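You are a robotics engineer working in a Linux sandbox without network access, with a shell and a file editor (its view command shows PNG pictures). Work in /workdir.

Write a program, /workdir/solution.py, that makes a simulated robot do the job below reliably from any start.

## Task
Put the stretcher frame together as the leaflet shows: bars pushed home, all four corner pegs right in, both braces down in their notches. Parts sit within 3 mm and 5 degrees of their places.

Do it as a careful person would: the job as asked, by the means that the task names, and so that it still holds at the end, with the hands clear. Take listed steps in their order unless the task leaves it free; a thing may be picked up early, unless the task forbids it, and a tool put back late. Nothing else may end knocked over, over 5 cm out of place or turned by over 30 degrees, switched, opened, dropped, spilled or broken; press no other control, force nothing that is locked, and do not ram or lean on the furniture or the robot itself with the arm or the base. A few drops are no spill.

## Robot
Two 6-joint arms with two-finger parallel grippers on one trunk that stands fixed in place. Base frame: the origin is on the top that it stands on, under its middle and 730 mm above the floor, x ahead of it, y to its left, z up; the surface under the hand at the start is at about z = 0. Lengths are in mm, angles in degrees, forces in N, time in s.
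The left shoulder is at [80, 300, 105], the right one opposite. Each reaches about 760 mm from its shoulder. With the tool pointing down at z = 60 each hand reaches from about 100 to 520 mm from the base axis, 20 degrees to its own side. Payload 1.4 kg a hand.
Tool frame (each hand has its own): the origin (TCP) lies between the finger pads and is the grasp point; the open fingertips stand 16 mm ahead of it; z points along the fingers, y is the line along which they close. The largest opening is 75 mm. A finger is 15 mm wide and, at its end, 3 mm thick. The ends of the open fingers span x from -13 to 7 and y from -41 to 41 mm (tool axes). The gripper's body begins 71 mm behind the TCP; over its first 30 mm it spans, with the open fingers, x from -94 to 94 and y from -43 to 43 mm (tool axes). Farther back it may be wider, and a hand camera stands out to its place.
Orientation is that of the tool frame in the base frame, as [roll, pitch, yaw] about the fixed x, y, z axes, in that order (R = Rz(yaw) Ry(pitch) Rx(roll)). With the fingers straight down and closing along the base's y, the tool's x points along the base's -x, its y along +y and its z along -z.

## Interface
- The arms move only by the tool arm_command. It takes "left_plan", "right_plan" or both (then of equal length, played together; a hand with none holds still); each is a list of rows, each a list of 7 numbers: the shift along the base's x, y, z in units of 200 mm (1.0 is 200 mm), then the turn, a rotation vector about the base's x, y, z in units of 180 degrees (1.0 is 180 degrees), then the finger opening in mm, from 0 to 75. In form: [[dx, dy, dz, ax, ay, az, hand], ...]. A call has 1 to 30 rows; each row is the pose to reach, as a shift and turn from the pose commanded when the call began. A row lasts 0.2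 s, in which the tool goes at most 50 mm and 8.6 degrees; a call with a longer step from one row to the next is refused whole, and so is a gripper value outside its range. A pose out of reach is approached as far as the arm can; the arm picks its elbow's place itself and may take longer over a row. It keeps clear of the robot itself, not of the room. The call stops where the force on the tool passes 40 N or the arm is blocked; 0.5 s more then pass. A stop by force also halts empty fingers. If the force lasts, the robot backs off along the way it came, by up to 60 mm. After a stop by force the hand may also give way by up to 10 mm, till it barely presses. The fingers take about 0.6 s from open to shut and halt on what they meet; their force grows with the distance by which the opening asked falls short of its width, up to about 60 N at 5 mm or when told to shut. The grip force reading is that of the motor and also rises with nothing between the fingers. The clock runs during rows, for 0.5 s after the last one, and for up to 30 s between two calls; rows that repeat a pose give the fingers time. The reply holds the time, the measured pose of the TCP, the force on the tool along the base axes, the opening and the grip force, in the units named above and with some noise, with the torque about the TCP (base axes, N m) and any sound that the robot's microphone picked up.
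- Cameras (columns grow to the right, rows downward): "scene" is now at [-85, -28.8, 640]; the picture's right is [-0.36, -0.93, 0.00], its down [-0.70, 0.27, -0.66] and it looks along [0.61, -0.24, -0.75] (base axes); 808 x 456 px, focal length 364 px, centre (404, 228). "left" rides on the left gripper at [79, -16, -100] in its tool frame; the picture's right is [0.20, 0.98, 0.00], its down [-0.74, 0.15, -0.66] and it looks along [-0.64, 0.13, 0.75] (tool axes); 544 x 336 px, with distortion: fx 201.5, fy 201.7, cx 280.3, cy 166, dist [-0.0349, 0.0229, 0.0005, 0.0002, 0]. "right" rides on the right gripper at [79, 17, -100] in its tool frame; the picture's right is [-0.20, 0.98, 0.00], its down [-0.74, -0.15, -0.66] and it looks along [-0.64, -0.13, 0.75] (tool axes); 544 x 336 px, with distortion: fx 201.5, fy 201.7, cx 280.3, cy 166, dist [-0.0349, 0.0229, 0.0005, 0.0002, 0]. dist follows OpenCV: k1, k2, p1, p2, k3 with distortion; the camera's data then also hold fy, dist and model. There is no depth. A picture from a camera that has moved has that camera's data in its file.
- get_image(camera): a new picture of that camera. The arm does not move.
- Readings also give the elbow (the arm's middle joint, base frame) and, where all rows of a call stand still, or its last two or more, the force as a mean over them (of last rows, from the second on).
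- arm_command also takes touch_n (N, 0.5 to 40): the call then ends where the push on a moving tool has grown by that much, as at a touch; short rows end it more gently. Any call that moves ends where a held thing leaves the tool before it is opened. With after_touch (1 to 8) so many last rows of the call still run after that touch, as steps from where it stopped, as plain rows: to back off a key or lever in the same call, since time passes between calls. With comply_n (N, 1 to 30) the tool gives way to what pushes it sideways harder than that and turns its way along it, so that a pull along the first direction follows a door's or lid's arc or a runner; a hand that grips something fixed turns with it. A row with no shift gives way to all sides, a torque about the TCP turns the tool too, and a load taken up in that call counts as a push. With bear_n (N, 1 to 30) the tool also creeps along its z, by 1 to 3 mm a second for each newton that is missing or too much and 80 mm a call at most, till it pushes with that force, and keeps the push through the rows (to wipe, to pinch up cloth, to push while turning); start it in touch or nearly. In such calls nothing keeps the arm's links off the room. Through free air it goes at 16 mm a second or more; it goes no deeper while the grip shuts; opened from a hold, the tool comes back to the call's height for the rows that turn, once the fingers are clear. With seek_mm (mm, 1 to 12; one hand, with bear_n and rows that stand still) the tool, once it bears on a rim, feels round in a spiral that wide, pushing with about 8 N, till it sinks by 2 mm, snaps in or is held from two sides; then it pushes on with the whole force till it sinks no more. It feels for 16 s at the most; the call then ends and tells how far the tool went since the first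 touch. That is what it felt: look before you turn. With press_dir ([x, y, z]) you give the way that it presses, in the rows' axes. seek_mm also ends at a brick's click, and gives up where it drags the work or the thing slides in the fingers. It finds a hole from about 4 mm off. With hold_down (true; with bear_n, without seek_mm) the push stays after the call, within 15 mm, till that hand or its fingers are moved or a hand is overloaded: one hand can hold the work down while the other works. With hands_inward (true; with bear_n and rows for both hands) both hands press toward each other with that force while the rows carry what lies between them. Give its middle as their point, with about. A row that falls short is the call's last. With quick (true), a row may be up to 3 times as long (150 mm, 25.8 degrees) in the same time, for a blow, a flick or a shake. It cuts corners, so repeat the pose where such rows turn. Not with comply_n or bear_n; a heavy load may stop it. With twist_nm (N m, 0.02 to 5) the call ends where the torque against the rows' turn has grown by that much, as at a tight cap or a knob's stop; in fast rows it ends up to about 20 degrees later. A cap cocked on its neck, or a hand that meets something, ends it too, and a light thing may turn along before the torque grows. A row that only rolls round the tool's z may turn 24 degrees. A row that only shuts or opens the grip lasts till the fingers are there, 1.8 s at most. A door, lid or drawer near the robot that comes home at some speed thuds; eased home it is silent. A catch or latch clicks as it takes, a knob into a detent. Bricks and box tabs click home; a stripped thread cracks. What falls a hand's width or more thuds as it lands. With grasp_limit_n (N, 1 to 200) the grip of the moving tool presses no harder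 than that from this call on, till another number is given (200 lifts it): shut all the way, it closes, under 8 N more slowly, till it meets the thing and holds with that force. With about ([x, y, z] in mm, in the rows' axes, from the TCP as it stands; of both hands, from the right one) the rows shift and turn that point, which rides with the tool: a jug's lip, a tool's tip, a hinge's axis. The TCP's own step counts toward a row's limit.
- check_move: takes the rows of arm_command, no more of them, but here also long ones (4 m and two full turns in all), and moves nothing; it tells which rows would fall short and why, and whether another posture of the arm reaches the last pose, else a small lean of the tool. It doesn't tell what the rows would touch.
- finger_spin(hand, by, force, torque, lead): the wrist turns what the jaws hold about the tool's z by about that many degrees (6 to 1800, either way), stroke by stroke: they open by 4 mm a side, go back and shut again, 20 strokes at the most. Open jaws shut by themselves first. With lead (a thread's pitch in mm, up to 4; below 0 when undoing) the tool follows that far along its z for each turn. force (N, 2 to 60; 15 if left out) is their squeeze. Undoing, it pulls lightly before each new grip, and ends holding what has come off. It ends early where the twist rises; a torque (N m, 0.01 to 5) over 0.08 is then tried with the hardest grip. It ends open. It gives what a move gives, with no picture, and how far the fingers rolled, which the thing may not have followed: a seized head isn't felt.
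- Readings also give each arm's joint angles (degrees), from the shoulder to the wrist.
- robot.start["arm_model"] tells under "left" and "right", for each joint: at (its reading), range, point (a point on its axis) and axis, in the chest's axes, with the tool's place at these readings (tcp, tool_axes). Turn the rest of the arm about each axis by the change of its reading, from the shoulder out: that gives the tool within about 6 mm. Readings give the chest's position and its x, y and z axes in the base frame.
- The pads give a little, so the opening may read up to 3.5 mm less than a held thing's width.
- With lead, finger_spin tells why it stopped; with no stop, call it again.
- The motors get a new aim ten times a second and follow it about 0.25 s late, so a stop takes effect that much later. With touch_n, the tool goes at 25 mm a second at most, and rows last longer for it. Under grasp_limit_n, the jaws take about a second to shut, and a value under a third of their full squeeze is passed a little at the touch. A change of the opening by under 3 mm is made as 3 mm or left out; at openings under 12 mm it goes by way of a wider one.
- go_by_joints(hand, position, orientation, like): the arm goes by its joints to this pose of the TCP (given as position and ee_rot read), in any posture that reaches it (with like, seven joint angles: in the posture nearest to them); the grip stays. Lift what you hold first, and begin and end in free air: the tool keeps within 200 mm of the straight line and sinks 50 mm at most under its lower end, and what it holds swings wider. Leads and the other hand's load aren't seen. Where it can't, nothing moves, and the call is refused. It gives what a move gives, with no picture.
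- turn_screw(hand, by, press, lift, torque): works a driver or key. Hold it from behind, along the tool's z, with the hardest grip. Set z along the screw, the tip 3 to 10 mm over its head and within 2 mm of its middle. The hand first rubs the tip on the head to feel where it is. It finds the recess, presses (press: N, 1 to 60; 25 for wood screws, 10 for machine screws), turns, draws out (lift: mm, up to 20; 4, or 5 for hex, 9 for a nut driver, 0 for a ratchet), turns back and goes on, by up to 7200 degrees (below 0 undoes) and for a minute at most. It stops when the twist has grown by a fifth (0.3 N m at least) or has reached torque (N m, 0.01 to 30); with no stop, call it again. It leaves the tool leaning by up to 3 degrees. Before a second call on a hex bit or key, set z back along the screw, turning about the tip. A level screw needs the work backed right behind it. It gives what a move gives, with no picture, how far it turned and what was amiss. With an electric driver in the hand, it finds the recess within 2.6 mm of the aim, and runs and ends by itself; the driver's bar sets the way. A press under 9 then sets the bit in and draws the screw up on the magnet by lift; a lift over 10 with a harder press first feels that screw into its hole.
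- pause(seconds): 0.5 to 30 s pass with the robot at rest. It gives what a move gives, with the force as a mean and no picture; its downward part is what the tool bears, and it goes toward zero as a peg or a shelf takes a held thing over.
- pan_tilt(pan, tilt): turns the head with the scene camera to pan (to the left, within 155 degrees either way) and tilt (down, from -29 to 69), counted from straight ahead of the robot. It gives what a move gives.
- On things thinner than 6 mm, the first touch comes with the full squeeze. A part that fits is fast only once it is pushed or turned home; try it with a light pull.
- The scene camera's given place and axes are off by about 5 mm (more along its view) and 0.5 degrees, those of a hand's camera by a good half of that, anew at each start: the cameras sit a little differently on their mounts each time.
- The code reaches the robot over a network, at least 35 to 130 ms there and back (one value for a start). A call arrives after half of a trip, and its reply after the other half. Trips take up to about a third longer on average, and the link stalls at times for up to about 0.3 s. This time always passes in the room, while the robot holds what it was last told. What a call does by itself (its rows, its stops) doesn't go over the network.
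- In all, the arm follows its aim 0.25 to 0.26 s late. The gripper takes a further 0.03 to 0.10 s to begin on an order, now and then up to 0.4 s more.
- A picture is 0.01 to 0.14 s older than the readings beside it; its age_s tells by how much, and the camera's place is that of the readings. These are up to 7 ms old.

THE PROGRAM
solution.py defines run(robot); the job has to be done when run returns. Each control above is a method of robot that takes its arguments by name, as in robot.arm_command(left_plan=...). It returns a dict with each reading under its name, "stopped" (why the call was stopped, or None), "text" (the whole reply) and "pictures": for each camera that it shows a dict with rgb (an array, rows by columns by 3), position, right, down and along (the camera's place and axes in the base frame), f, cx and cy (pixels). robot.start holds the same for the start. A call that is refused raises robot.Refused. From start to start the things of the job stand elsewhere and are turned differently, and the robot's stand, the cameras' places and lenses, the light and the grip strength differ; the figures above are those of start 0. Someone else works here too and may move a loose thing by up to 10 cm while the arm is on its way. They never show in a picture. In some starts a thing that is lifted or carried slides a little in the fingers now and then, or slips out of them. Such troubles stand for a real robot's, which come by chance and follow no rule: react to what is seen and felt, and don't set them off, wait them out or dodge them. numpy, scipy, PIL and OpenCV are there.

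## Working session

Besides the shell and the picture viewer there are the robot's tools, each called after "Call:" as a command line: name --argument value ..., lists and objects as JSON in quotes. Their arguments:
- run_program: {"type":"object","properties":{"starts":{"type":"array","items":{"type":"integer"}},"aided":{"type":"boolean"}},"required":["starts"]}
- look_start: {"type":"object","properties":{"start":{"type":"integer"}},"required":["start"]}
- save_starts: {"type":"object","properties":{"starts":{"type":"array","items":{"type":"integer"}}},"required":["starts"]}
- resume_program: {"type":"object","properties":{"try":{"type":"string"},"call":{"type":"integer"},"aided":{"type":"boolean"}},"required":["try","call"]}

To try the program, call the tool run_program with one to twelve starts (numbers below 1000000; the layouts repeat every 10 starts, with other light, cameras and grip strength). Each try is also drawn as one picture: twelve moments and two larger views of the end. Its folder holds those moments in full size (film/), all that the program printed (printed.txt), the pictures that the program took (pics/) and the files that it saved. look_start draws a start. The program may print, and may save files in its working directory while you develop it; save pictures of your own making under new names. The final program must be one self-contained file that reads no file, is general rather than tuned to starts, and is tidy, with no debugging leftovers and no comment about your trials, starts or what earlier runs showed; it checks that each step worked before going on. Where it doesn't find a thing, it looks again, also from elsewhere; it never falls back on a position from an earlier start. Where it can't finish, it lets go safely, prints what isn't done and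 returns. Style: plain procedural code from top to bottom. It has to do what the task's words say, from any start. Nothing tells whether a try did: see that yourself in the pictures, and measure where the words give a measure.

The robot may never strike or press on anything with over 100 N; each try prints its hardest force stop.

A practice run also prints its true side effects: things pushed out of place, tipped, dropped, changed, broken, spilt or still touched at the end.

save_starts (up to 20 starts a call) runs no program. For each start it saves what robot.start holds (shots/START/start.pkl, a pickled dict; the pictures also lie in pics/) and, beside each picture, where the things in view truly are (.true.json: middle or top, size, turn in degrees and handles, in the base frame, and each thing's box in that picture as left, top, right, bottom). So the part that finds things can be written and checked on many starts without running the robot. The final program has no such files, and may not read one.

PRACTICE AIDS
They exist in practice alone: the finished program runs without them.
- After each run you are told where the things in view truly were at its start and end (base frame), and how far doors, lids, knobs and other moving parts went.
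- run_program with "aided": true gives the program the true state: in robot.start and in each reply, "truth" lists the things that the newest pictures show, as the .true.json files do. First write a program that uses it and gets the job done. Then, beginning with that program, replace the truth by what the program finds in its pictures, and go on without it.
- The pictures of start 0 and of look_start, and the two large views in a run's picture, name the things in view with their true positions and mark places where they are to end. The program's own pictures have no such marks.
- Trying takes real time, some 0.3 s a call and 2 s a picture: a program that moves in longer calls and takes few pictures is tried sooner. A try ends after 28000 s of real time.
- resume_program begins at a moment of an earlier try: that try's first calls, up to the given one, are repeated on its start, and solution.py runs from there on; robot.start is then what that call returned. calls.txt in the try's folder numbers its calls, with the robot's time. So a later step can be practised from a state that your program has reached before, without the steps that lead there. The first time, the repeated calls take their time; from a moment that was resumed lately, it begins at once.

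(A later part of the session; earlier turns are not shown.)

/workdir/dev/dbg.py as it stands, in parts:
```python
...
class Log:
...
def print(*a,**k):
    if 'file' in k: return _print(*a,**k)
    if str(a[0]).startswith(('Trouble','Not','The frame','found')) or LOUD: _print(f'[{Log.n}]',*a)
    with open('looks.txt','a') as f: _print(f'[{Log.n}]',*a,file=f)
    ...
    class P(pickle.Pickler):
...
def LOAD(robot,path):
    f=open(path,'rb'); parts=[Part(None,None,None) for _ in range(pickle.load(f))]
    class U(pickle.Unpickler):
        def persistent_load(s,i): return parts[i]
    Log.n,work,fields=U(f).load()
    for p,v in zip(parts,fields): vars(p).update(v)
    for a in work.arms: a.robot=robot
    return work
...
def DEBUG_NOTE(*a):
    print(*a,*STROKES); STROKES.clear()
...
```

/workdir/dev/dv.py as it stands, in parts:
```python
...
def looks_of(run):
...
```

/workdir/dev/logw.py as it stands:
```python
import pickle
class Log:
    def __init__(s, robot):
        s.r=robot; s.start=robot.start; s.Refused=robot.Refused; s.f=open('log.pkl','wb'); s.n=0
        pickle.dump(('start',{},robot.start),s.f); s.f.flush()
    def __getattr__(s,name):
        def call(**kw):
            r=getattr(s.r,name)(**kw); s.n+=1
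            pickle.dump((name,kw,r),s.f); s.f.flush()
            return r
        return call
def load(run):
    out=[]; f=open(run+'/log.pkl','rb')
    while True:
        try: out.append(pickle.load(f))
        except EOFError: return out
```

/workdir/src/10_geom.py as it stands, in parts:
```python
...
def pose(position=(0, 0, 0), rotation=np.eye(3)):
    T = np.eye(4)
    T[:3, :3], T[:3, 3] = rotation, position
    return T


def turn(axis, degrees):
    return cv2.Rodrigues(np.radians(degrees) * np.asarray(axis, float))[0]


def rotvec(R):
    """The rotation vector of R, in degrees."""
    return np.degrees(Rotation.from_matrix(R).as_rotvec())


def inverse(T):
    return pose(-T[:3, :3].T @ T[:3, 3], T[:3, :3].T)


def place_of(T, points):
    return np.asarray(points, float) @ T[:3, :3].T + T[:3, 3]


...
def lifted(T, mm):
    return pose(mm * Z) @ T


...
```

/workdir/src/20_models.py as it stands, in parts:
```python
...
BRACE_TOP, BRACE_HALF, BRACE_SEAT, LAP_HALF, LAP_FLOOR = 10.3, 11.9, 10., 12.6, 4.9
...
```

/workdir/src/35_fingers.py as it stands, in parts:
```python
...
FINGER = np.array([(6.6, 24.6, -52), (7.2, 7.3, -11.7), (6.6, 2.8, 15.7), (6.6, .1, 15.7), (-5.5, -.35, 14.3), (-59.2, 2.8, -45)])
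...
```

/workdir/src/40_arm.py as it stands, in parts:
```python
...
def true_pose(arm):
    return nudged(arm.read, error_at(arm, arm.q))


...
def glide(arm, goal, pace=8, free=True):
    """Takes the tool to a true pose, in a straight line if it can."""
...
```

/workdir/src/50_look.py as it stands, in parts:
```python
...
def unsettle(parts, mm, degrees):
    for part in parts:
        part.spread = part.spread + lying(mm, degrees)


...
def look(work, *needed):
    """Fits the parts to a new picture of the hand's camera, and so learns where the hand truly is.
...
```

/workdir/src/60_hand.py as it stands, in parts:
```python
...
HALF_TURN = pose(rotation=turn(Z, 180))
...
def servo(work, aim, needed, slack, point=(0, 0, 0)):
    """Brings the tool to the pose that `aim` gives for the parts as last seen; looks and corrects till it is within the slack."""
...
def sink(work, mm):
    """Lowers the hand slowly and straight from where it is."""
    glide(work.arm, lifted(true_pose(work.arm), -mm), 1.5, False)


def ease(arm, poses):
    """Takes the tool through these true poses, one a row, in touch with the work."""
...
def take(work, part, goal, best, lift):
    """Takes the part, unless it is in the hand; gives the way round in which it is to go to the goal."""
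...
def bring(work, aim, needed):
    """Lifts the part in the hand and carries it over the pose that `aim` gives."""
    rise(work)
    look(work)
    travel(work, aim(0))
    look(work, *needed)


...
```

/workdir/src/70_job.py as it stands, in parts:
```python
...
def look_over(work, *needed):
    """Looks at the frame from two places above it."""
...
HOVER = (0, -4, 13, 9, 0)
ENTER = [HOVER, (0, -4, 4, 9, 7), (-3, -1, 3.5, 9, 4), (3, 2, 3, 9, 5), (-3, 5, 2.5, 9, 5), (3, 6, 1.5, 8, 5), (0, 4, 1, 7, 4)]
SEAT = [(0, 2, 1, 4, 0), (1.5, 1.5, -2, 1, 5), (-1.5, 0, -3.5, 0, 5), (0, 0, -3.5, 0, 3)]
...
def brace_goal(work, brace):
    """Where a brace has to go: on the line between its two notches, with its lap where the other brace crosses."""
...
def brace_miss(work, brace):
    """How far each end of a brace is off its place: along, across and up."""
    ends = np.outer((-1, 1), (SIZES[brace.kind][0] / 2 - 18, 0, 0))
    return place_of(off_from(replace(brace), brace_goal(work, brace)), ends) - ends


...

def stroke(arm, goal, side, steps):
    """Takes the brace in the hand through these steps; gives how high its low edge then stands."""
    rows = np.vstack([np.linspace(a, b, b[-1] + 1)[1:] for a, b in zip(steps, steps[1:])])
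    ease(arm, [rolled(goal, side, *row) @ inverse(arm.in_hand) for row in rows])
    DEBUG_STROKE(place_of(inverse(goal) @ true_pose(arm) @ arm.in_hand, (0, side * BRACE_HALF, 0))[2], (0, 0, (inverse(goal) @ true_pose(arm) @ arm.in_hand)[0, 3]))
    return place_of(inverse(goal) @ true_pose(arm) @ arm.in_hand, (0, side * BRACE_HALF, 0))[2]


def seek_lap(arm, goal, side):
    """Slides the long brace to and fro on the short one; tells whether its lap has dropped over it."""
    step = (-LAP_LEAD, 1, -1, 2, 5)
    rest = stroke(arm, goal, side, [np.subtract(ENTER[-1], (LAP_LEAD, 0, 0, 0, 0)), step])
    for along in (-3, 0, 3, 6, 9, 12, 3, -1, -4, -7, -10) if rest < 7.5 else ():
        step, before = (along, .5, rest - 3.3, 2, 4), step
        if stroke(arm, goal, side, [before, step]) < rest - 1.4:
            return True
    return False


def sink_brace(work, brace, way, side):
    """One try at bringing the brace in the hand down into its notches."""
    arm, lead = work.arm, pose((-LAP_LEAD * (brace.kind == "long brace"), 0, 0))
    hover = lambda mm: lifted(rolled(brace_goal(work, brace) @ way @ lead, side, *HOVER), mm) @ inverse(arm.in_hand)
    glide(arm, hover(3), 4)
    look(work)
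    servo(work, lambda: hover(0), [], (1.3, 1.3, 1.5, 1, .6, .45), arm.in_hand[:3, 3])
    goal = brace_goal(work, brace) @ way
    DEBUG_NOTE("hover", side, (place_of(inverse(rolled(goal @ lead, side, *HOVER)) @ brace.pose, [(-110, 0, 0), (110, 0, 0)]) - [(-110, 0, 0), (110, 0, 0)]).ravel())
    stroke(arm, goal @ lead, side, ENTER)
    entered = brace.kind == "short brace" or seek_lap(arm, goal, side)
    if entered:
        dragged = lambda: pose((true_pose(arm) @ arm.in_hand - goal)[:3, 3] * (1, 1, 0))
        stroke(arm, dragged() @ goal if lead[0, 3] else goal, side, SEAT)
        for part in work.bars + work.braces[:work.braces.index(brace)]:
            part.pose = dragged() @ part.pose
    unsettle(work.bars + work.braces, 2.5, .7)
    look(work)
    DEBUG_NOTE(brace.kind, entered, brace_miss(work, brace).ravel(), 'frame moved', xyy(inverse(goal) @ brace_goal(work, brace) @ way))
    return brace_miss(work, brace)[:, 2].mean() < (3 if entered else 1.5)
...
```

View /workdir/tmp/m.jpg

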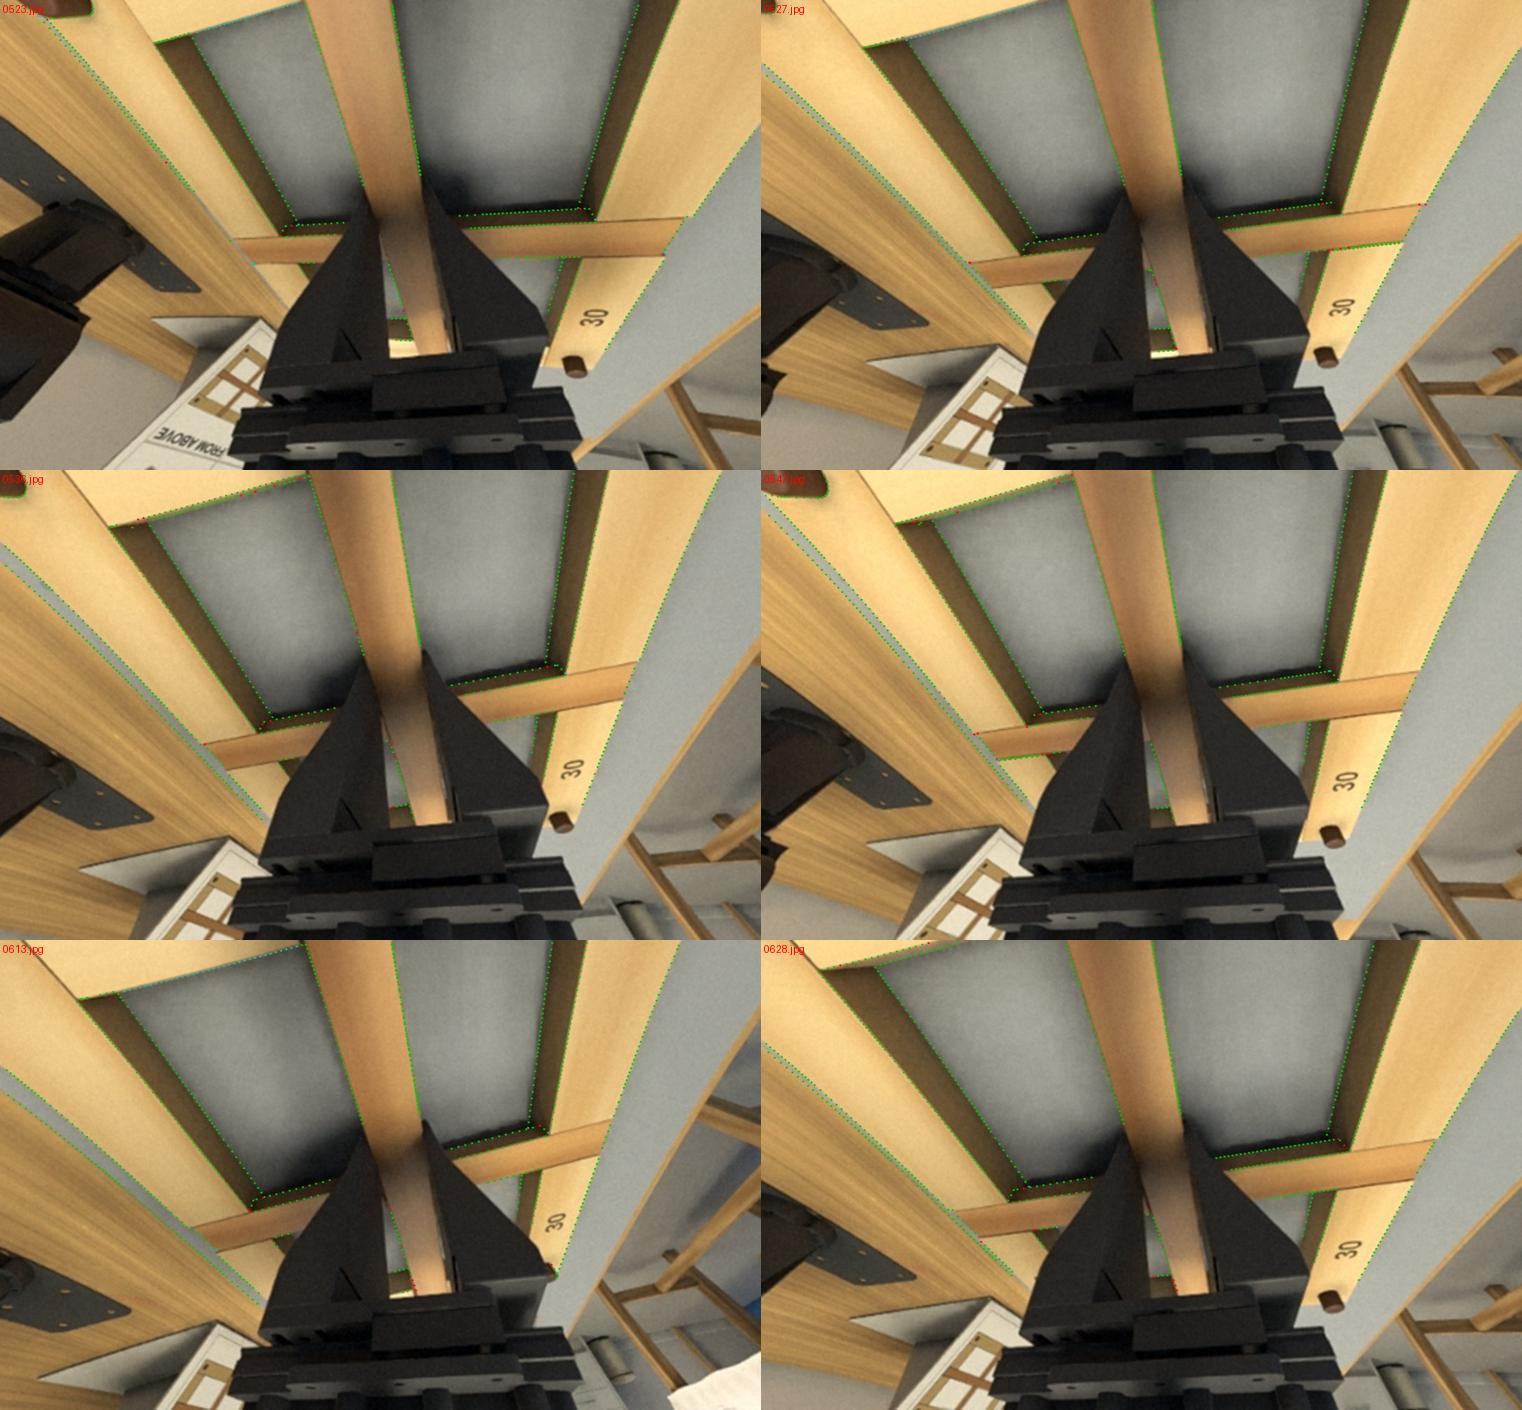

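```bash
cd /workdir && cat > dev/t32.py <<'E'
import sys,re; sys.path.insert(0,'/workdir/dev')
from dv import *
for run in sorted(glob.glob(sys.argv[1])):
    D=looks_of(run); lines=[l for l in open(run+'/looks.txt') if ' look ' not in l]
    for a,b in zip(lines,lines[1:]):
        if 'long brace' in b and 'hover' in a and ('True' in b or 'False' in b):
            n=int(re.match(r'\[(\d+)\]',a)[1]); r=D[n]; P={p['name']:p for p in r[3]}
            tool=r[2]@inverse(r[4]); ih=inverse(P['lb']['pose'])@tool
            tip=place_of(ih,FINGER[3:5]).mean(0)
            tips=place_of(tool,FINGER[3:5]).mean(0); d=abs((inverse(P['sb']['pose'])@np.r_[tips,1])[1])
            print(run[5:],n,'tip in brace',tip.round(1),'tool x',ih[:3,0].round(2),'dist to sb %.1f'%d,a.split()[2],b.split()[3],len(re.findall(r'\(',b)), re.findall(r'([-\d.]+)\(',b)[:2])
E
python3 dev/t32.py 'runs/02[45]_*'
```

```text
024_start40 456 tip in brace [91.6 -0.   4. ] tool x [ 1.    0.01 -0.01] dist to sb 83.8 1 False 13 ['6.0', '7.2']
024_start40 481 tip in brace [91.8  0.   4. ] tool x [ 1.    0.01 -0.02] dist to sb 84.3 -1 True 6 ['4.4', '4.5']
024_start40 555 tip in brace [-31.6  -0.1   2.6] tool x [-1.  0.  0.] dist to sb 39.4 -1 True 8 ['5.7', '5.6']
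024_start41 626 tip in brace [32.1  0.   4. ] tool x [ 1.   -0.01  0.01] dist to sb 24.8 1 False 13 ['5.0', '4.6']
024_start41 649 tip in brace [32.2 -0.3  4. ] tool x [ 1.   -0.    0.01] dist to sb 25.0 -1 True 9 ['5.0', '4.6']
024_start42 526 tip in brace [30.4  0.   3.3] tool x [ 1.   -0.    0.01] dist to sb 22.9 1 True 9 ['5.0', '4.5']
024_start43 683 tip in brace [32.  -0.   2.9] tool x [ 1.   -0.01  0.01] dist to sb 25.0 1 True 8 ['3.7', '3.4']
024_start44 531 tip in brace [32.1  0.1  4. ] tool x [ 1.   -0.    0.01] dist to sb 24.4 1 False 13 ['5.3', '5.2']
024_start44 553 tip in brace [32.  -0.   3.9] tool x [ 1.   -0.    0.01] dist to sb 24.8 -1 False 2 ['7.9', '10.1']
024_start44 563 tip in brace [32.2  0.1  3.9] tool x [ 1.   -0.    0.01] dist to sb 24.3 1 True 8 ['4.1', '4.5']
024_start46 659 tip in brace [-33.8   0.1   2.5] tool x [-1.    0.    0.01] dist to sb 41.1 1 True 14 ['5.5', '5.3']
024_start47 581 tip in brace [-34.    0.2   3.2] tool x [-1.    0.    0.01] dist to sb 40.9 -1 False 2 ['5.7', '8.2']
024_start47 590 tip in brace [-34.1   0.5   3.2] tool x [-1.   -0.    0.02] dist to sb 41.2 1 True 13 ['3.9', '3.9']
024_start48 725 tip in brace [32.1 -0.   3.3] tool x [ 1. -0.  0.] dist to sb 25.0 1 True 12 ['5.5', '5.0']
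024_start48 745 tip in brace [32.6 -0.1  3.5] tool x [1.   0.   0.03] dist to sb 25.0 -1 False 13 ['2.3', '-0.0']
024_start52 639 tip in brace [-32.7  -0.2   1.3] tool x [-1.    0.    0.01] dist to sb 39.1 -1 False 13 ['6.3', '6.5']
024_start52 665 tip in brace [-32.1   0.1   1.1] tool x [-1.    0.   -0.03] dist to sb 39.0 1 False 2 ['8.2', '10.3']
024_start52 676 tip in brace [-32.3  -0.1   1.2] tool x [-1.    0.   -0.02] dist to sb 37.2 -1 True 14 ['5.7', '6.0']
025_start49 549 tip in brace [32.3 -0.   3. ] tool x [ 1. -0.  0.] dist to sb 24.5 -1 True 9 ['5.1', '4.8']
025_start50 593 tip in brace [-32.4   0.6   3.2] tool x [-1.    0.01  0.01] dist to sb 39.7 1 True 7 ['3.9', '4.0']
025_start51 540 tip in brace [-32.9   0.1   1.5] tool x [-1.  0.  0.] dist to sb 39.1 1 True 7 ['5.3', '5.1']
025_start53 523 tip in brace [-31.9  -0.3   1. ] tool x [-1.    0.    0.01] dist to sb 38.0 1 False 2 ['7.2', '7.6']
025_start53 532 tip in brace [-32.6  -0.5   1.4] tool x [-1.    0.01  0.04] dist to sb 39.0 -1 False 2 ['9.3', '10.7']
025_start53 543 tip in brace [-33.6  -0.2   1.9] tool x [-1.    0.01  0.08] dist to sb 39.6 1 False 2 ['10.0', '12.3']
025_start53 552 tip in brace [-34.4  -0.3   2.2] tool x [-0.99  0.01  0.1 ] dist to sb 40.0 -1 False 2 ['8.0', '10.0']
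025_start53 613 tip in brace [-31.9   0.    2.1] tool x [-1. -0.  0.] dist to sb 39.1 -1 True 13 ['3.8', '4.0']
025_start54 639 tip in brace [-32.4   0.2   4.6] tool x [-1.    0.    0.01] dist to sb 39.1 -1 True 9 ['3.4', '3.7']
025_start55 688 tip in brace [32.3 -0.5  5. ] tool x [ 0.99  0.   -0.17] dist to sb 25.3 1 True 14 ['3.8', '3.6']
025_start56 739 tip in brace [31.1 -0.2  3.8] tool x [ 1. -0.  0.] dist to sb 23.9 1 False 13 ['3.8', '3.3']
025_start56 761 tip in brace [31.1 -0.3  3.8] tool x [ 1. -0.  0.] dist to sb 23.9 -1 False 13 ['4.2', '4.7']
025_start56 781 tip in brace [31.2 -0.3  3.8] tool x [ 1.   -0.    0.01] dist to sb 22.7 1 False 13 ['3.9', '3.6']
025_start56 801 tip in brace [31.2 -0.3  3.8] tool x [1.   0.   0.01] dist to sb 23.8 -1 False 13 ['4.9', '4.7']
025_start56 896 tip in brace [32.6 -0.3  3. ] tool x [ 1. -0.  0.] dist to sb 25.5 1 False 13 ['5.5', '4.9']
025_start56 916 tip in brace [32.5 -0.2  3. ] tool x [ 1.   -0.01 -0.  ] dist to sb 25.4 -1 True 10 ['5.7', '5.5']
025_start57 569 tip in brace [32.2 -0.5  4.5] tool x [1. 0. 0.] dist to sb 25.1 -1 False 13 ['4.0', '3.9']
025_start57 589 tip in brace [32.3 -0.2  4.6] tool x [1.   0.   0.01] dist to sb 24.0 1 True 8 ['4.0', '4.2']
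025_start58 658 tip in brace [30.8 -0.   4. ] tool x [1.   0.   0.01] dist to sb 23.2 1 True 8 ['4.6', '4.2']
025_start59 569 tip in brace [32.4  0.1  2.1] tool x [ 1. -0.  0.] dist to sb 25.4 -1 True 8 ['4.6', '4.8']
025_start65 546 tip in brace [32.3 -0.   3.7] tool x [ 1.   -0.01  0.01] dist to sb 24.5 1 True 8 ['3.7', '3.5']
```

```bash
cd /workdir && cat dev/e7.py; ls runs/025_start53/ck* runs/025_start56/ck* runs/025_start55/ck*; grep -n "" runs/025_start53/calls.txt | sed -n 495,499p; python3 - <<'E'
import pickle
r=pickle.load(open('/workdir/runs/025_start53/log.pkl','rb'))
print(r[2]['arm_model']['right']['range'])
E
```

```text
CK='__CK__'
LOUD=True
class TLog(Log):
    def __getattr__(s,name):
        call=Log.__getattr__(s,name)
        def c(**kw):
            r=call(**kw)
            if 'truth' in r: TLog.truth=r['truth']
            return r
        return c
def truth_of(name):
    t=TLog.truth
    t=t['things'] if isinstance(t,dict) else t
    return [(x['centre'],x['yaw'],x['tilt'],x['foot_top_z']) for x in t if x['name']==name]
def run(robot):
    robot=TLog(robot); work=LOAD(robot,CK); arm=work.arm
    for brace in work.braces:
        way = take(work, brace, brace_goal(work, brace), -32 if brace.kind == "long brace" else -45, 40)
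        hover = lambda side: rolled(brace_goal(work, brace) @ way, side, *HOVER) @ inverse(arm.in_hand)
        bring(work, lambda mm: hover(-1), [])
        for k,side in enumerate((-1,1)*4):
            if k: sink(work,-13 if ok else -7)
            lap = (inverse(brace_goal(work, brace) @ way) @ work.braces[0].pose)[1, 3]
            ok=sink_brace(work,brace,way,side)
            print('   =>',ok,'lap toward low',round(side*lap,1),truth_of(brace.kind.replace(' ',' cross ')),'skew',off_home(work,work.second)[0,3].round(1))
            if k>=1 and ok and brace.kind=='short brace': break
        leave_brace(work,brace)
runs/025_start53/ck_14.pkl
runs/025_start53/ck_160.pkl
runs/025_start53/ck_234.pkl
runs/025_start53/ck_29.pkl
runs/025_start53/ck_307.pkl
runs/025_start53/ck_347.pkl
runs/025_start53/ck_404.pkl
runs/025_start53/ck_461.pkl
runs/025_start53/ck_497.pkl
runs/025_start53/ck_590.pkl
runs/025_start53/ck_97.pkl
runs/025_start55/ck_14.pkl
runs/025_start55/ck_156.pkl
runs/025_start55/ck_245.pkl
runs/025_start55/ck_350.pkl
runs/025_start55/ck_38.pkl
runs/025_start55/ck_404.pkl
runs/025_start55/ck_493.pkl
runs/025_start55/ck_554.pkl
runs/025_start55/ck_605.pkl
runs/025_start55/ck_656.pkl
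runs/025_start56/ck_107.pkl
runs/025_start56/ck_14.pkl
runs/025_start56/ck_191.pkl
runs/025_start56/ck_269.pkl
runs/025_start56/ck_349.pkl
runs/025_start56/ck_408.pkl
runs/025_start56/ck_577.pkl
runs/025_start56/ck_636.pkl
runs/025_start56/ck_681.pkl
runs/025_start56/ck_853.pkl
495:495 810.5 s get_image
496:496 815.3 s arm_command
497:497 815.3 s get_image
498:498 820.0 s arm_command
499:499 820.1 s get_image
[[-148.0, 173.0], [-88.0, 118.0], [0.0, 0.0], [2.0, 175.0], [-88.0, 88.0], [2.0, 178.0], [-118.0, 118.0]]
```

```bash
cd /workdir && cat > dev/e8.py <<'E'

CK='__CK__'
LOUD=True
class TLog(Log):
    def __getattr__(s,name):
        call=Log.__getattr__(s,name)
        def c(**kw):
            r=call(**kw)
            if 'truth' in r: TLog.truth=r['truth']
            return r
        return c
def truth_of(name):
    t=TLog.truth
    t=t['things'] if isinstance(t,dict) else t
    return [(x['centre'],x['yaw'],x['tilt'],x['foot_top_z']) for x in t if x['name']==name]
P=SimpleNamespace(dip=0,lead=-7)
def rolled(goal, side, along, across, height, roll, *_):
    edge = pose((0, side * BRACE_HALF, 0))
    dip = P.dip*min(1,roll/2)
    return goal @ pose((along, side * across, height),turn(Y,dip)) @ edge @ pose(rotation=turn(X, -side * roll)) @ inverse(edge)
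def seek_lap(arm, goal, side):
    s=-np.sign(P.lead)
    step = (P.lead, 1, -1, 2, 5)
    rest = stroke(arm, goal, side, [np.add(ENTER[-1], (P.lead, 0, 0, 0, 0)), step])
    for along in (-3, 0, 3, 6, 9, 12, 3, -1, -4, -7, -10) if rest < 7.5 else ():
        step, before = (s*along, .5, rest - 3.3, 2, 4), step
        if stroke(arm, goal, side, [before, step]) < rest - 1.4:
            return True
    return False
def sink_brace(work, brace, way, side):
    arm, lead = work.arm, pose((P.lead, 0, 0))
    hover = lambda mm: lifted(rolled(brace_goal(work, brace) @ way @ lead, side, *HOVER), mm+P.dip) @ inverse(arm.in_hand)
    glide(arm, hover(3), 4)
    look(work)
    servo(work, lambda: hover(0), [], (1.3, 1.3, 1.5, 1, .6, .45), arm.in_hand[:3, 3])
    goal = brace_goal(work, brace) @ way
    stroke(arm, goal @ lead, side, ENTER)
    entered = seek_lap(arm, goal, side)
    if entered:
        dragged = lambda: pose((true_pose(arm) @ arm.in_hand - goal)[:3, 3] * (1, 1, 0))
        stroke(arm, dragged() @ goal, side, SEAT)
        for part in work.bars + work.braces[:work.braces.index(brace)]:
            part.pose = dragged() @ part.pose
    unsettle(work.bars + work.braces, 2.5, .7)
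    look(work)
    DEBUG_NOTE(' ', entered)
    return brace_miss(work, brace)[:, 2].mean() < (3 if entered else 1.5)
def run(robot):
    robot=TLog(robot); work=LOAD(robot,CK); arm=work.arm
    brace=work.braces[1]
    look_over(work)
    way = take(work, brace, brace_goal(work, brace), -32, 40)
    if inverse(arm.in_hand)[0, 3] > 0:
        arm.in_hand, way = arm.in_hand @ HALF_TURN, way @ HALF_TURN
    hover = lambda side: rolled(brace_goal(work, brace) @ way, side, *HOVER) @ inverse(arm.in_hand)
    bring(work, lambda mm: hover(-1), [])
    k=0
    for rep in range(2):
      for P.lead,P.dip in ((-7,1.5),(7,1.5),(-7,2.5),(7,2.5),(-7,0)):
        for side in (-1,1):
            if k: sink(work,-15 if ok else -9)
            k+=1
            ok=sink_brace(work,brace,way,side)
            print('=>',P.lead,P.dip,side,ok,truth_of('long cross brace'),'inhand pitch %.1f'%np.degrees(inverse(arm.in_hand)[2,0]))
E
./mkr e8 025_start56 681
```

```text
(no output)
```

Call:
resume_program --try "025_start56" --call 681 --aided true

```text
start 56: the program ran to its end; ended at 1971 s after 367 calls; force stops 0; side effects: str brace b is still touched; picture: runs/026_start56/film.png
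truly, at the start (base frame, mm): long stretcher bar middle [249.0, -296.0, 23.0], turned 91.0 degrees; long stretcher bar middle [380.0, -669.0, 23.0], turned -178.0 degrees; short stretcher bar middle [387.0, -519.0, 23.0], turned 89.0 degrees; short stretcher bar middle [360.0, -69.0, 23.0], turned 93.0 degrees; short cross brace middle [379.0, -594.0, 18.0], turned -179.0 degrees; long cross brace middle [369.0, 6.0, 18.0], turned -179.0 degrees; corner peg middle [452.0, 93.0, 32.0], turned 91.0 degrees; corner peg middle [402.0, 92.0, 32.0], turned 91.0 degrees; corner peg middle [352.0, 91.0, 32.0], turned 91.0 degrees; corner peg middle [302.0, 90.0, 32.0], turned 91.0 degrees; work board middle [374.0, -294.0, 6.0], turned 91.0 degrees; peg holder middle [377.0, 91.0, 24.0], turned 91.0 degrees
truly, at the end (base frame, mm): long stretcher bar middle [251.0, -302.0, 23.0], turned 93.0 degrees; long stretcher bar middle [455.0, -292.0, 23.0], turned 93.0 degrees; short stretcher bar middle [360.0, -428.0, 23.0], turned 93.0 degrees; short stretcher bar middle [347.0, -164.0, 23.0], turned 93.0 degrees; short cross brace middle [353.0, -296.0, 28.0], turned -177.0 degrees; long cross brace middle [353.0, -296.0, 29.0], turned 93.0 degrees; corner peg middle [461.0, -424.0, 30.0], turned 18.0 degrees; corner peg middle [448.0, -160.0, 30.0], turned 48.0 degrees; corner peg middle [257.0, -434.0, 30.0], turned 18.0 degrees; corner peg middle [245.0, -169.0, 30.0], turned 78.0 degrees; work board middle [374.0, -294.0, 6.0], turned 91.0 degrees; peg holder middle [381.0, 96.0, 24.0], turned 88.0 degrees
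] => -7 2.5 -1 True [([350.0, -302.0, 30.0], 91.0, 1, [22.0, 38.0])] inhand pitch 2.7
[817]   True 4.0(1) 3.4(-5) 3.8(-5) 3.0(-2) 2.9(1) 0.2(4) 0.7(-1)
[817] => -7 2.5 1 True [([351.0, -304.0, 30.0], 92.0, 1, [22.0, 38.0])] inhand pitch 2.9
[833]   True 3.0(1) 2.8(8) 3.9(7) 3.5(6) 3.6(2) 3.5(1) 2.7(-3) -0.9(-8) 1.1(0)
[833] => 7 2.5 -1 True [([351.0, -298.0, 31.0], 92.0, 1, [22.0, 40.0])] inhand pitch 3.2
[848]   True 3.8(1) 3.5(9) 3.6(7) 3.5(4) 2.6(2) 2.7(1) -0.9(-5) 1.1(2)
[848] => 7 2.5 1 True [([352.0, -294.0, 30.0], 92.0, 1, [22.0, 38.0])] inhand pitch 3.4
[863]   True 2.3(-1) 2.4(-8) 2.5(-5) 2.7(-4) 2.5(-2) 2.6(-0) -1.8(5) -1.5(-0)
[863] => -7 0 -1 True [([351.0, -299.0, 29.0], 92.0, 0, [22.0, 35.0])] inhand pitch 3.7
[881]   True 3.4(0) 3.5(-7) 3.9(-3) 2.6(-3) 2.9(1) 0.9(3) -0.3(-1)
[881] => -7 0 1 True [([352.0, -299.0, 28.0], 92.0, 1, [22.0, 35.0])] inhand pitch 4.0
[898]   True 2.5(0) 2.8(-7) 2.8(-5) 3.0(-3) 2.6(1) -0.8(4) -1.6(-0)
[898] => -7 1.5 -1 True [([352.0, -303.0, 28.0], 92.0, 0, [22.0, 35.0])] inhand pitch 4.3
[917]   True 4.0(-1) 3.8(-6) 4.2(-5) 3.3(-3) 1.3(1) -0.7(0)
[917] => -7 1.5 1 True [([353.0, -303.0, 28.0], 93.0, 0, [22.0, 35.0])] inhand pitch 4.6
[933]   True 3.5(1) 3.4(8) 4.2(5) 4.0(4) 3.7(1) 2.4(-3) 0.8(-4) -1.3(1)
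[933] => 7 1.5 -1 True [([352.0, -300.0, 28.0], 93.0, 0, [22.0, 34.0])] inhand pitch 4.9
[956]   True 4.4(1) 3.8(8) 3.9(5) 4.0(2) 2.9(-1) 0.9(-4) -0.6(1)
[956] => 7 1.5 1 True [([354.0, -296.0, 28.0], 93.0, 0, [22.0, 34.0])] inhand pitch 5.1
[976]   True 2.4(1) 2.3(-6) 2.4(-5) 2.3(-3) 2.5(-1) 2.1(1) 2.2(5) 2.0(8) 3.4(6) 3.0(3) 3.2(-0) -0.8(-2) 0.3(0)
[976] => -7 2.5 -1 True [([352.0, -296.0, 31.0], 93.0, 1, [22.0, 39.0])] inhand pitch 5.4
[990]   True 3.3(0) 3.3(-6) 2.5(-5) 2.4(-1) 2.0(2) 1.2(3) 0.4(-0)
[990] => -7 2.5 1 True [([354.0, -297.0, 30.0], 93.0, 1, [22.0, 38.0])] inhand pitch 5.6
[1004]   True 2.3(0) 2.4(8) 3.2(7) 3.2(3) 3.4(1) -1.3(-3) -0.8(0)
[1004] => 7 2.5 -1 True [([353.0, -294.0, 30.0], 93.0, 1, [22.0, 37.0])] inhand pitch 5.9
[1018]   True 3.5(0) 3.2(8) 3.5(5) 3.3(1) 2.3(-1) -0.8(-4) 0.5(1)
[1018] => 7 2.5 1 True [([354.0, -291.0, 30.0], 93.0, 1, [22.0, 37.0])] inhand pitch 6.1
[1034]   True 3.0(-1) 2.5(-8) 2.1(-6) 2.3(-3) 2.3(-1) 2.5(1) 0.2(5) -1.6(-0)
[1034] => -7 0 -1 True [([352.0, -295.0, 29.0], 93.0, 1, [22.0, 35.0])] inhand pitch 6.4
[1048]   True 4.1(-2) 3.5(-9) 2.9(-6) 3.1(-2) 3.1(-0) 1.1(3) -0.5(-2)
[1048] => -7 0 1 True [([353.0, -296.0, 29.0], 93.0, 1, [22.0, 35.0])] inhand pitch 6.6
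```

```bash
cd /workdir && cat runs/026_start56/printed.txt | cut -c1-200 | head -14
```

```text
[685] frame A [ 252.8 -309.   -89.6] S0 [-0.23, -0.1, -0.0] S1 [-0.29, -1.22, 0.0] B [0.52, -0.32, -0.06] sb [1.35, -0.42, 0.15]
[717]   True 5.4(3) 2.8(-4) 2.9(-2) 1.8(-1) 1.7(-0) 1.7(3) 1.6(5) 1.5(9) 2.2(3) 1.3(-1) 1.5(-3)
[717] => -7 1.5 -1 True [([350.0, -291.0, 33.0], 91.0, 2, [22.0, 45.0])] inhand pitch 1.0
[736]   True 3.4(-3) 2.6(-7) 1.6(-6) 1.8(-4) 1.6(1) 1.7(2) -0.8(5) 1.8(-0)
[736] => -7 1.5 1 True [([351.0, -304.0, 32.0], 91.0, 2, [22.0, 42.0])] inhand pitch 1.9
[756]   True 3.0(-0) 2.8(6) 2.6(6) 2.9(4) 2.9(3) 3.3(1) 3.1(-1) 3.0(-6) 2.3(-6) 2.3(-2) 2.6(-0) -0.9(4) -0.0(-1)
[756] => 7 1.5 -1 True [([351.0, -308.0, 30.0], 92.0, 1, [22.0, 39.0])] inhand pitch 2.2
[781]   True 3.6(-4) 3.8(6) 4.1(5) 4.1(4) 2.9(2) 0.0(-1) 1.5(1)
[781] => 7 1.5 1 True [([350.0, -307.0, 30.0], 92.0, 1, [22.0, 39.0])] inhand pitch 2.4
[802]   True 3.2(1) 2.9(-6) 2.9(-5) 3.2(-4) 3.0(-1) 2.5(2) 2.8(5) 2.4(9) 3.7(7) 3.5(2) 3.3(-0) 1.9(-3) -0.3(-6) -0.5(1)
[802] => -7 2.5 -1 True [([350.0, -302.0, 30.0], 91.0, 1, [22.0, 38.0])] inhand pitch 2.7
[817]   True 4.0(1) 3.4(-5) 3.8(-5) 3.0(-2) 2.9(1) 0.2(4) 0.7(-1)
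[817] => -7 2.5 1 True [([351.0, -304.0, 30.0], 92.0, 1, [22.0, 38.0])] inhand pitch 2.9
[833]   True 3.0(1) 2.8(8) 3.9(7) 3.5(6) 3.6(2) 3.5(1) 2.7(-3) -0.9(-8) 1.1(0)
```

```bash
cd /workdir && python3 - <<'E'
import pickle,sys
sys.path.insert(0,'dev')
from logw import load
f=open('/workdir/runs/026_start56/log.pkl','rb')
L=[]
while True:
    try: L.append(pickle.load(f))
    except EOFError: break
r=[x for x in L if 'truth' in x[2]][30][2]['truth']
for t in (r['things'] if isinstance(r,dict) else r):
    if 'long cross' in t['name']: print(t)
print(type(r), r.keys() if isinstance(r,dict) else '')
E
```

```text
{'name': 'long cross brace', 'centre': [350.0, -299.0, 34.0], 'size': [298.0, 24.0, 11.0], 'yaw': 91.0, 'tilt': 3, 'foot_top_z': [22.0, 45.0]}
<class 'list'> 
```

```bash
cd /workdir && python3 - <<'E'
s=open('dev/e8.py').read()
s=s[:s.index('def run(robot):')]
s+='''
def stroke(arm, goal, side, steps):
    for a,b in zip(steps,steps[1:]):
        rows=np.linspace(a, b, b[-1] + 1)[1:]
        ease(arm, [rolled(goal, side, *row) @ inverse(arm.in_hand) for row in rows])
        report(goal,side,b)
    return place_of(inverse(goal) @ true_pose(arm) @ arm.in_hand, (0, side * BRACE_HALF, 0))[2]
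def report(goal,side,b):
    work=P.work; arm=work.arm
    byarm=inverse(goal)@true_pose(arm)@P.ih
    keep=arm.sightings,arm.learned,arm.in_hand
    unsettle(work.bars + work.braces[:1], 1, .3)
    look(work)
    g=brace_goal(work,arm.load)@P.way
    cam=inverse(g)@true_pose(arm)@P.ih; vis=inverse(g)@true_pose(arm)@arm.in_hand
    arm.sightings,arm.learned,arm.in_hand=keep
    (c,_,_,ft),=truth_of('long cross brace'); roll=abs(rotvec(cam[:3,:3])[0])
    tp=np.degrees((ft[1]-ft[0]-11-24*np.radians(roll))/298)
    dip=lambda T:-np.degrees(T[2,0])
    ends=place_of(vis,[(-132,0,0),(132,0,0)])[:,1]*side
    print(np.array(b[:4],float),'arm dip %.1f cam dip %.1f vis dip %.1f true |%.1f|'%(dip(byarm),dip(cam),dip(vis),tp),'roll %.1f'%roll,'low edge true %.1f'%(c[2]-27.5-12*np.radians(roll)),'arm %.1f'%place_of(byarm,(0,side*BRACE_HALF,0))[2],'across',ends,'along %.1f'%cam[0,3],'lap %.1f'%(side*(inverse(g)@work.braces[0].pose)[1,3]),'F',arm.force)
def run(robot):
    robot=TLog(robot); work=P.work=LOAD(robot,CK); arm=work.arm
    brace=work.braces[1]
    look_over(work)
    way = take(work, brace, brace_goal(work, brace), -32, 40)
    if inverse(arm.in_hand)[0, 3] > 0:
        arm.in_hand, way = arm.in_hand @ HALF_TURN, way @ HALF_TURN
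    P.ih,P.way=arm.in_hand,way
    hover = lambda side: rolled(brace_goal(work, brace) @ way, side, *HOVER) @ inverse(arm.in_hand)
    bring(work, lambda mm: hover(-1), [])
    k=0
    for P.lead,P.dip,side in ((-7,0,1),(-7,0,-1),(-7,1,1),(7,0,1)):
            if k: sink(work,-15 if ok else -9)
            k+=1
            ok=sink_brace(work,brace,way,side)
            print('=>',P.lead,P.dip,side,ok,truth_of('long cross brace'),'inhand pitch %.1f'%np.degrees(inverse(arm.in_hand)[2,0]))
'''
s=s.replace("    stroke(arm, goal @ lead, side, ENTER)","    report(goal@lead,side,HOVER)\n    stroke(arm, goal @ lead, side, ENTER)")
open('dev/e9.py','w').write(s)
E
./mkr e9 025_start53 497
```

```text
(no output)
```

Call:
resume_program --try "025_start53" --call 497 --aided true

```text
start 53: the program ran to its end; ended at 1070 s after 194 calls; force stops 0; side effects: str brace b is still touched; picture: runs/027_start53/film.png
truly, at the start (base frame, mm): long stretcher bar middle [250.0, -305.0, 23.0], turned 90.0 degrees; long stretcher bar middle [375.0, -680.0, 23.0], turned -179.0 degrees; short stretcher bar middle [385.0, -530.0, 23.0], turned 88.0 degrees; short stretcher bar middle [365.0, -80.0, 23.0], turned 92.0 degrees; short cross brace middle [375.0, -605.0, 18.0], turned 180.0 degrees; long cross brace middle [375.0, -5.0, 18.0], turned 180.0 degrees; corner peg middle [460.0, 80.0, 32.0], turned 90.0 degrees; corner peg middle [410.0, 80.0, 32.0], turned 90.0 degrees; corner peg middle [360.0, 80.0, 32.0], turned 90.0 degrees; corner peg middle [310.0, 80.0, 32.0], turned 90.0 degrees; work board middle [375.0, -305.0, 6.0], turned 90.0 degrees; peg holder middle [385.0, 80.0, 24.0], turned 90.0 degrees
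truly, at the end (base frame, mm): long stretcher bar middle [240.0, -290.0, 23.0], turned 86.0 degrees; long stretcher bar middle [445.0, -301.0, 23.0], turned 86.0 degrees; short stretcher bar middle [332.0, -427.0, 23.0], turned 87.0 degrees; short stretcher bar middle [353.0, -164.0, 23.0], turned 87.0 degrees; short cross brace middle [348.0, -296.0, 28.0], turned 177.0 degrees; long cross brace middle [348.0, -305.0, 34.0], turned 88.0 degrees; corner peg middle [435.0, -433.0, 30.0], turned 11.0 degrees; corner peg middle [454.0, -169.0, 30.0], turned 71.0 degrees; corner peg middle [251.0, -158.0, 30.0], turned 71.0 degrees; work board middle [375.0, -305.0, 6.0], turned 90.0 degrees; peg holder middle [387.0, 81.0, 24.0], turned 90.0 degrees
oll 10.0 low edge true 7.4 arm 5.8 across [ 1.3 -3.7] along 6.4 lap -0.3 F [-7.8 -1.5  2.9]
[664] [3.  6.  1.5 8. ] arm dip 3.4 cam dip 3.5 vis dip -1.2 true |1.8| roll 9.0 low edge true 7.6 arm 6.8 across [ 1.2 -3.3] along 7.0 lap 0.0 F [3.9 3.  5.7]
[666] [0. 4. 1. 7.] arm dip 3.3 cam dip 3.4 vis dip -1.3 true |1.7| roll 7.6 low edge true 6.9 arm 6.2 across [ 1.4 -3.2] along 6.7 lap 0.3 F [ 5.1 -1.   6.4]
[668] [ 7.  1. -1.  2.] arm dip 3.3 cam dip 3.4 vis dip -1.3 true |2.3| roll 2.0 low edge true 6.1 arm 4.6 across [ 1. -4.] along 5.9 lap -0.3 F [3.2 1.6 6. ]
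[670] [3.  0.5 3.3 2. ] arm dip 3.5 cam dip 3.5 vis dip -1.2 true |2.2| roll 1.9 low edge true 6.1 arm 5.0 across [ 1.2 -3.2] along 3.8 lap -0.1 F [-2.7 -1.6 -3.7]
[672] [0.  0.5 3.3 2. ] arm dip 3.5 cam dip 3.5 vis dip -1.2 true |2.3| roll 1.9 low edge true 6.1 arm 4.0 across [ 1.5 -2.9] along 2.9 lap 0.3 F [-2.9 -2.4  6.5]
[674] [-3.   0.5  3.3  2. ] arm dip 3.5 cam dip 3.5 vis dip -1.2 true |2.3| roll 1.9 low edge true 6.1 arm 3.9 across [ 1.5 -2.6] along 0.7 lap 0.3 F [-2.4 -3.7  6.4]
[676] [-6.   0.5  3.3  2. ] arm dip 3.4 cam dip 3.5 vis dip -1.1 true |2.3| roll 1.9 low edge true 6.1 arm 3.9 across [ 1.7 -2.6] along -2.3 lap 0.3 F [-0.8 -3.2  6.5]
[678] [-9.   0.5  3.3  2. ] arm dip 3.5 cam dip 3.5 vis dip -1.2 true |2.3| roll 1.9 low edge true 6.1 arm 4.0 across [ 1.9 -2.9] along -3.5 lap -0.0 F [-0.9 -4.7  5.6]
[680] [-12.    0.5   3.3   2. ] arm dip 3.4 cam dip 3.5 vis dip -1.2 true |2.3| roll 1.9 low edge true 6.1 arm 3.8 across [ 1.8 -3.2] along -4.5 lap -0.1 F [-1.1 -6.2  6.5]
[682] [-3.   0.5  3.3  2. ] arm dip 3.6 cam dip 3.6 vis dip -1.1 true |2.3| roll 2.1 low edge true 6.1 arm 4.0 across [ 0.9 -2.7] along -3.2 lap -0.2 F [-4.3  2.8  0.2]
[684] [1.  0.5 3.3 2. ] arm dip 4.3 cam dip 4.3 vis dip -0.4 true |2.3| roll 1.9 low edge true 6.1 arm 3.9 across [ 0.7 -2.1] along -2.0 lap -0.3 F [0.4 2.3 5.6]
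[686] [4.  0.5 3.3 2. ] arm dip 4.3 cam dip 4.4 vis dip -0.4 true |2.4| roll 1.8 low edge true 6.1 arm 3.7 across [ 0.7 -2.2] along 0.1 lap -0.3 F [-0.8  2.7  5.7]
[688] [7.  0.5 3.3 2. ] arm dip 4.3 cam dip 4.3 vis dip -0.6 true |2.4| roll 1.7 low edge true 6.2 arm 3.8 across [ 1.2 -0.1] along 5.2 lap 0.1 F [-6.3  2.7  0.5]
[690] [10.   0.5  3.3  2. ] arm dip 4.2 cam dip 4.3 vis dip -0.5 true |2.4| roll 1.6 low edge true 6.2 arm 3.7 across [ 1.3 -0.5] along 6.6 lap 0.1 F [-0.8  3.3  5. ]
[691]   False
[691] => 7 0 1 False [([348.0, -305.0, 34.0], 88.0, 3, [22.0, 46.0])] inhand pitch 4.9
```

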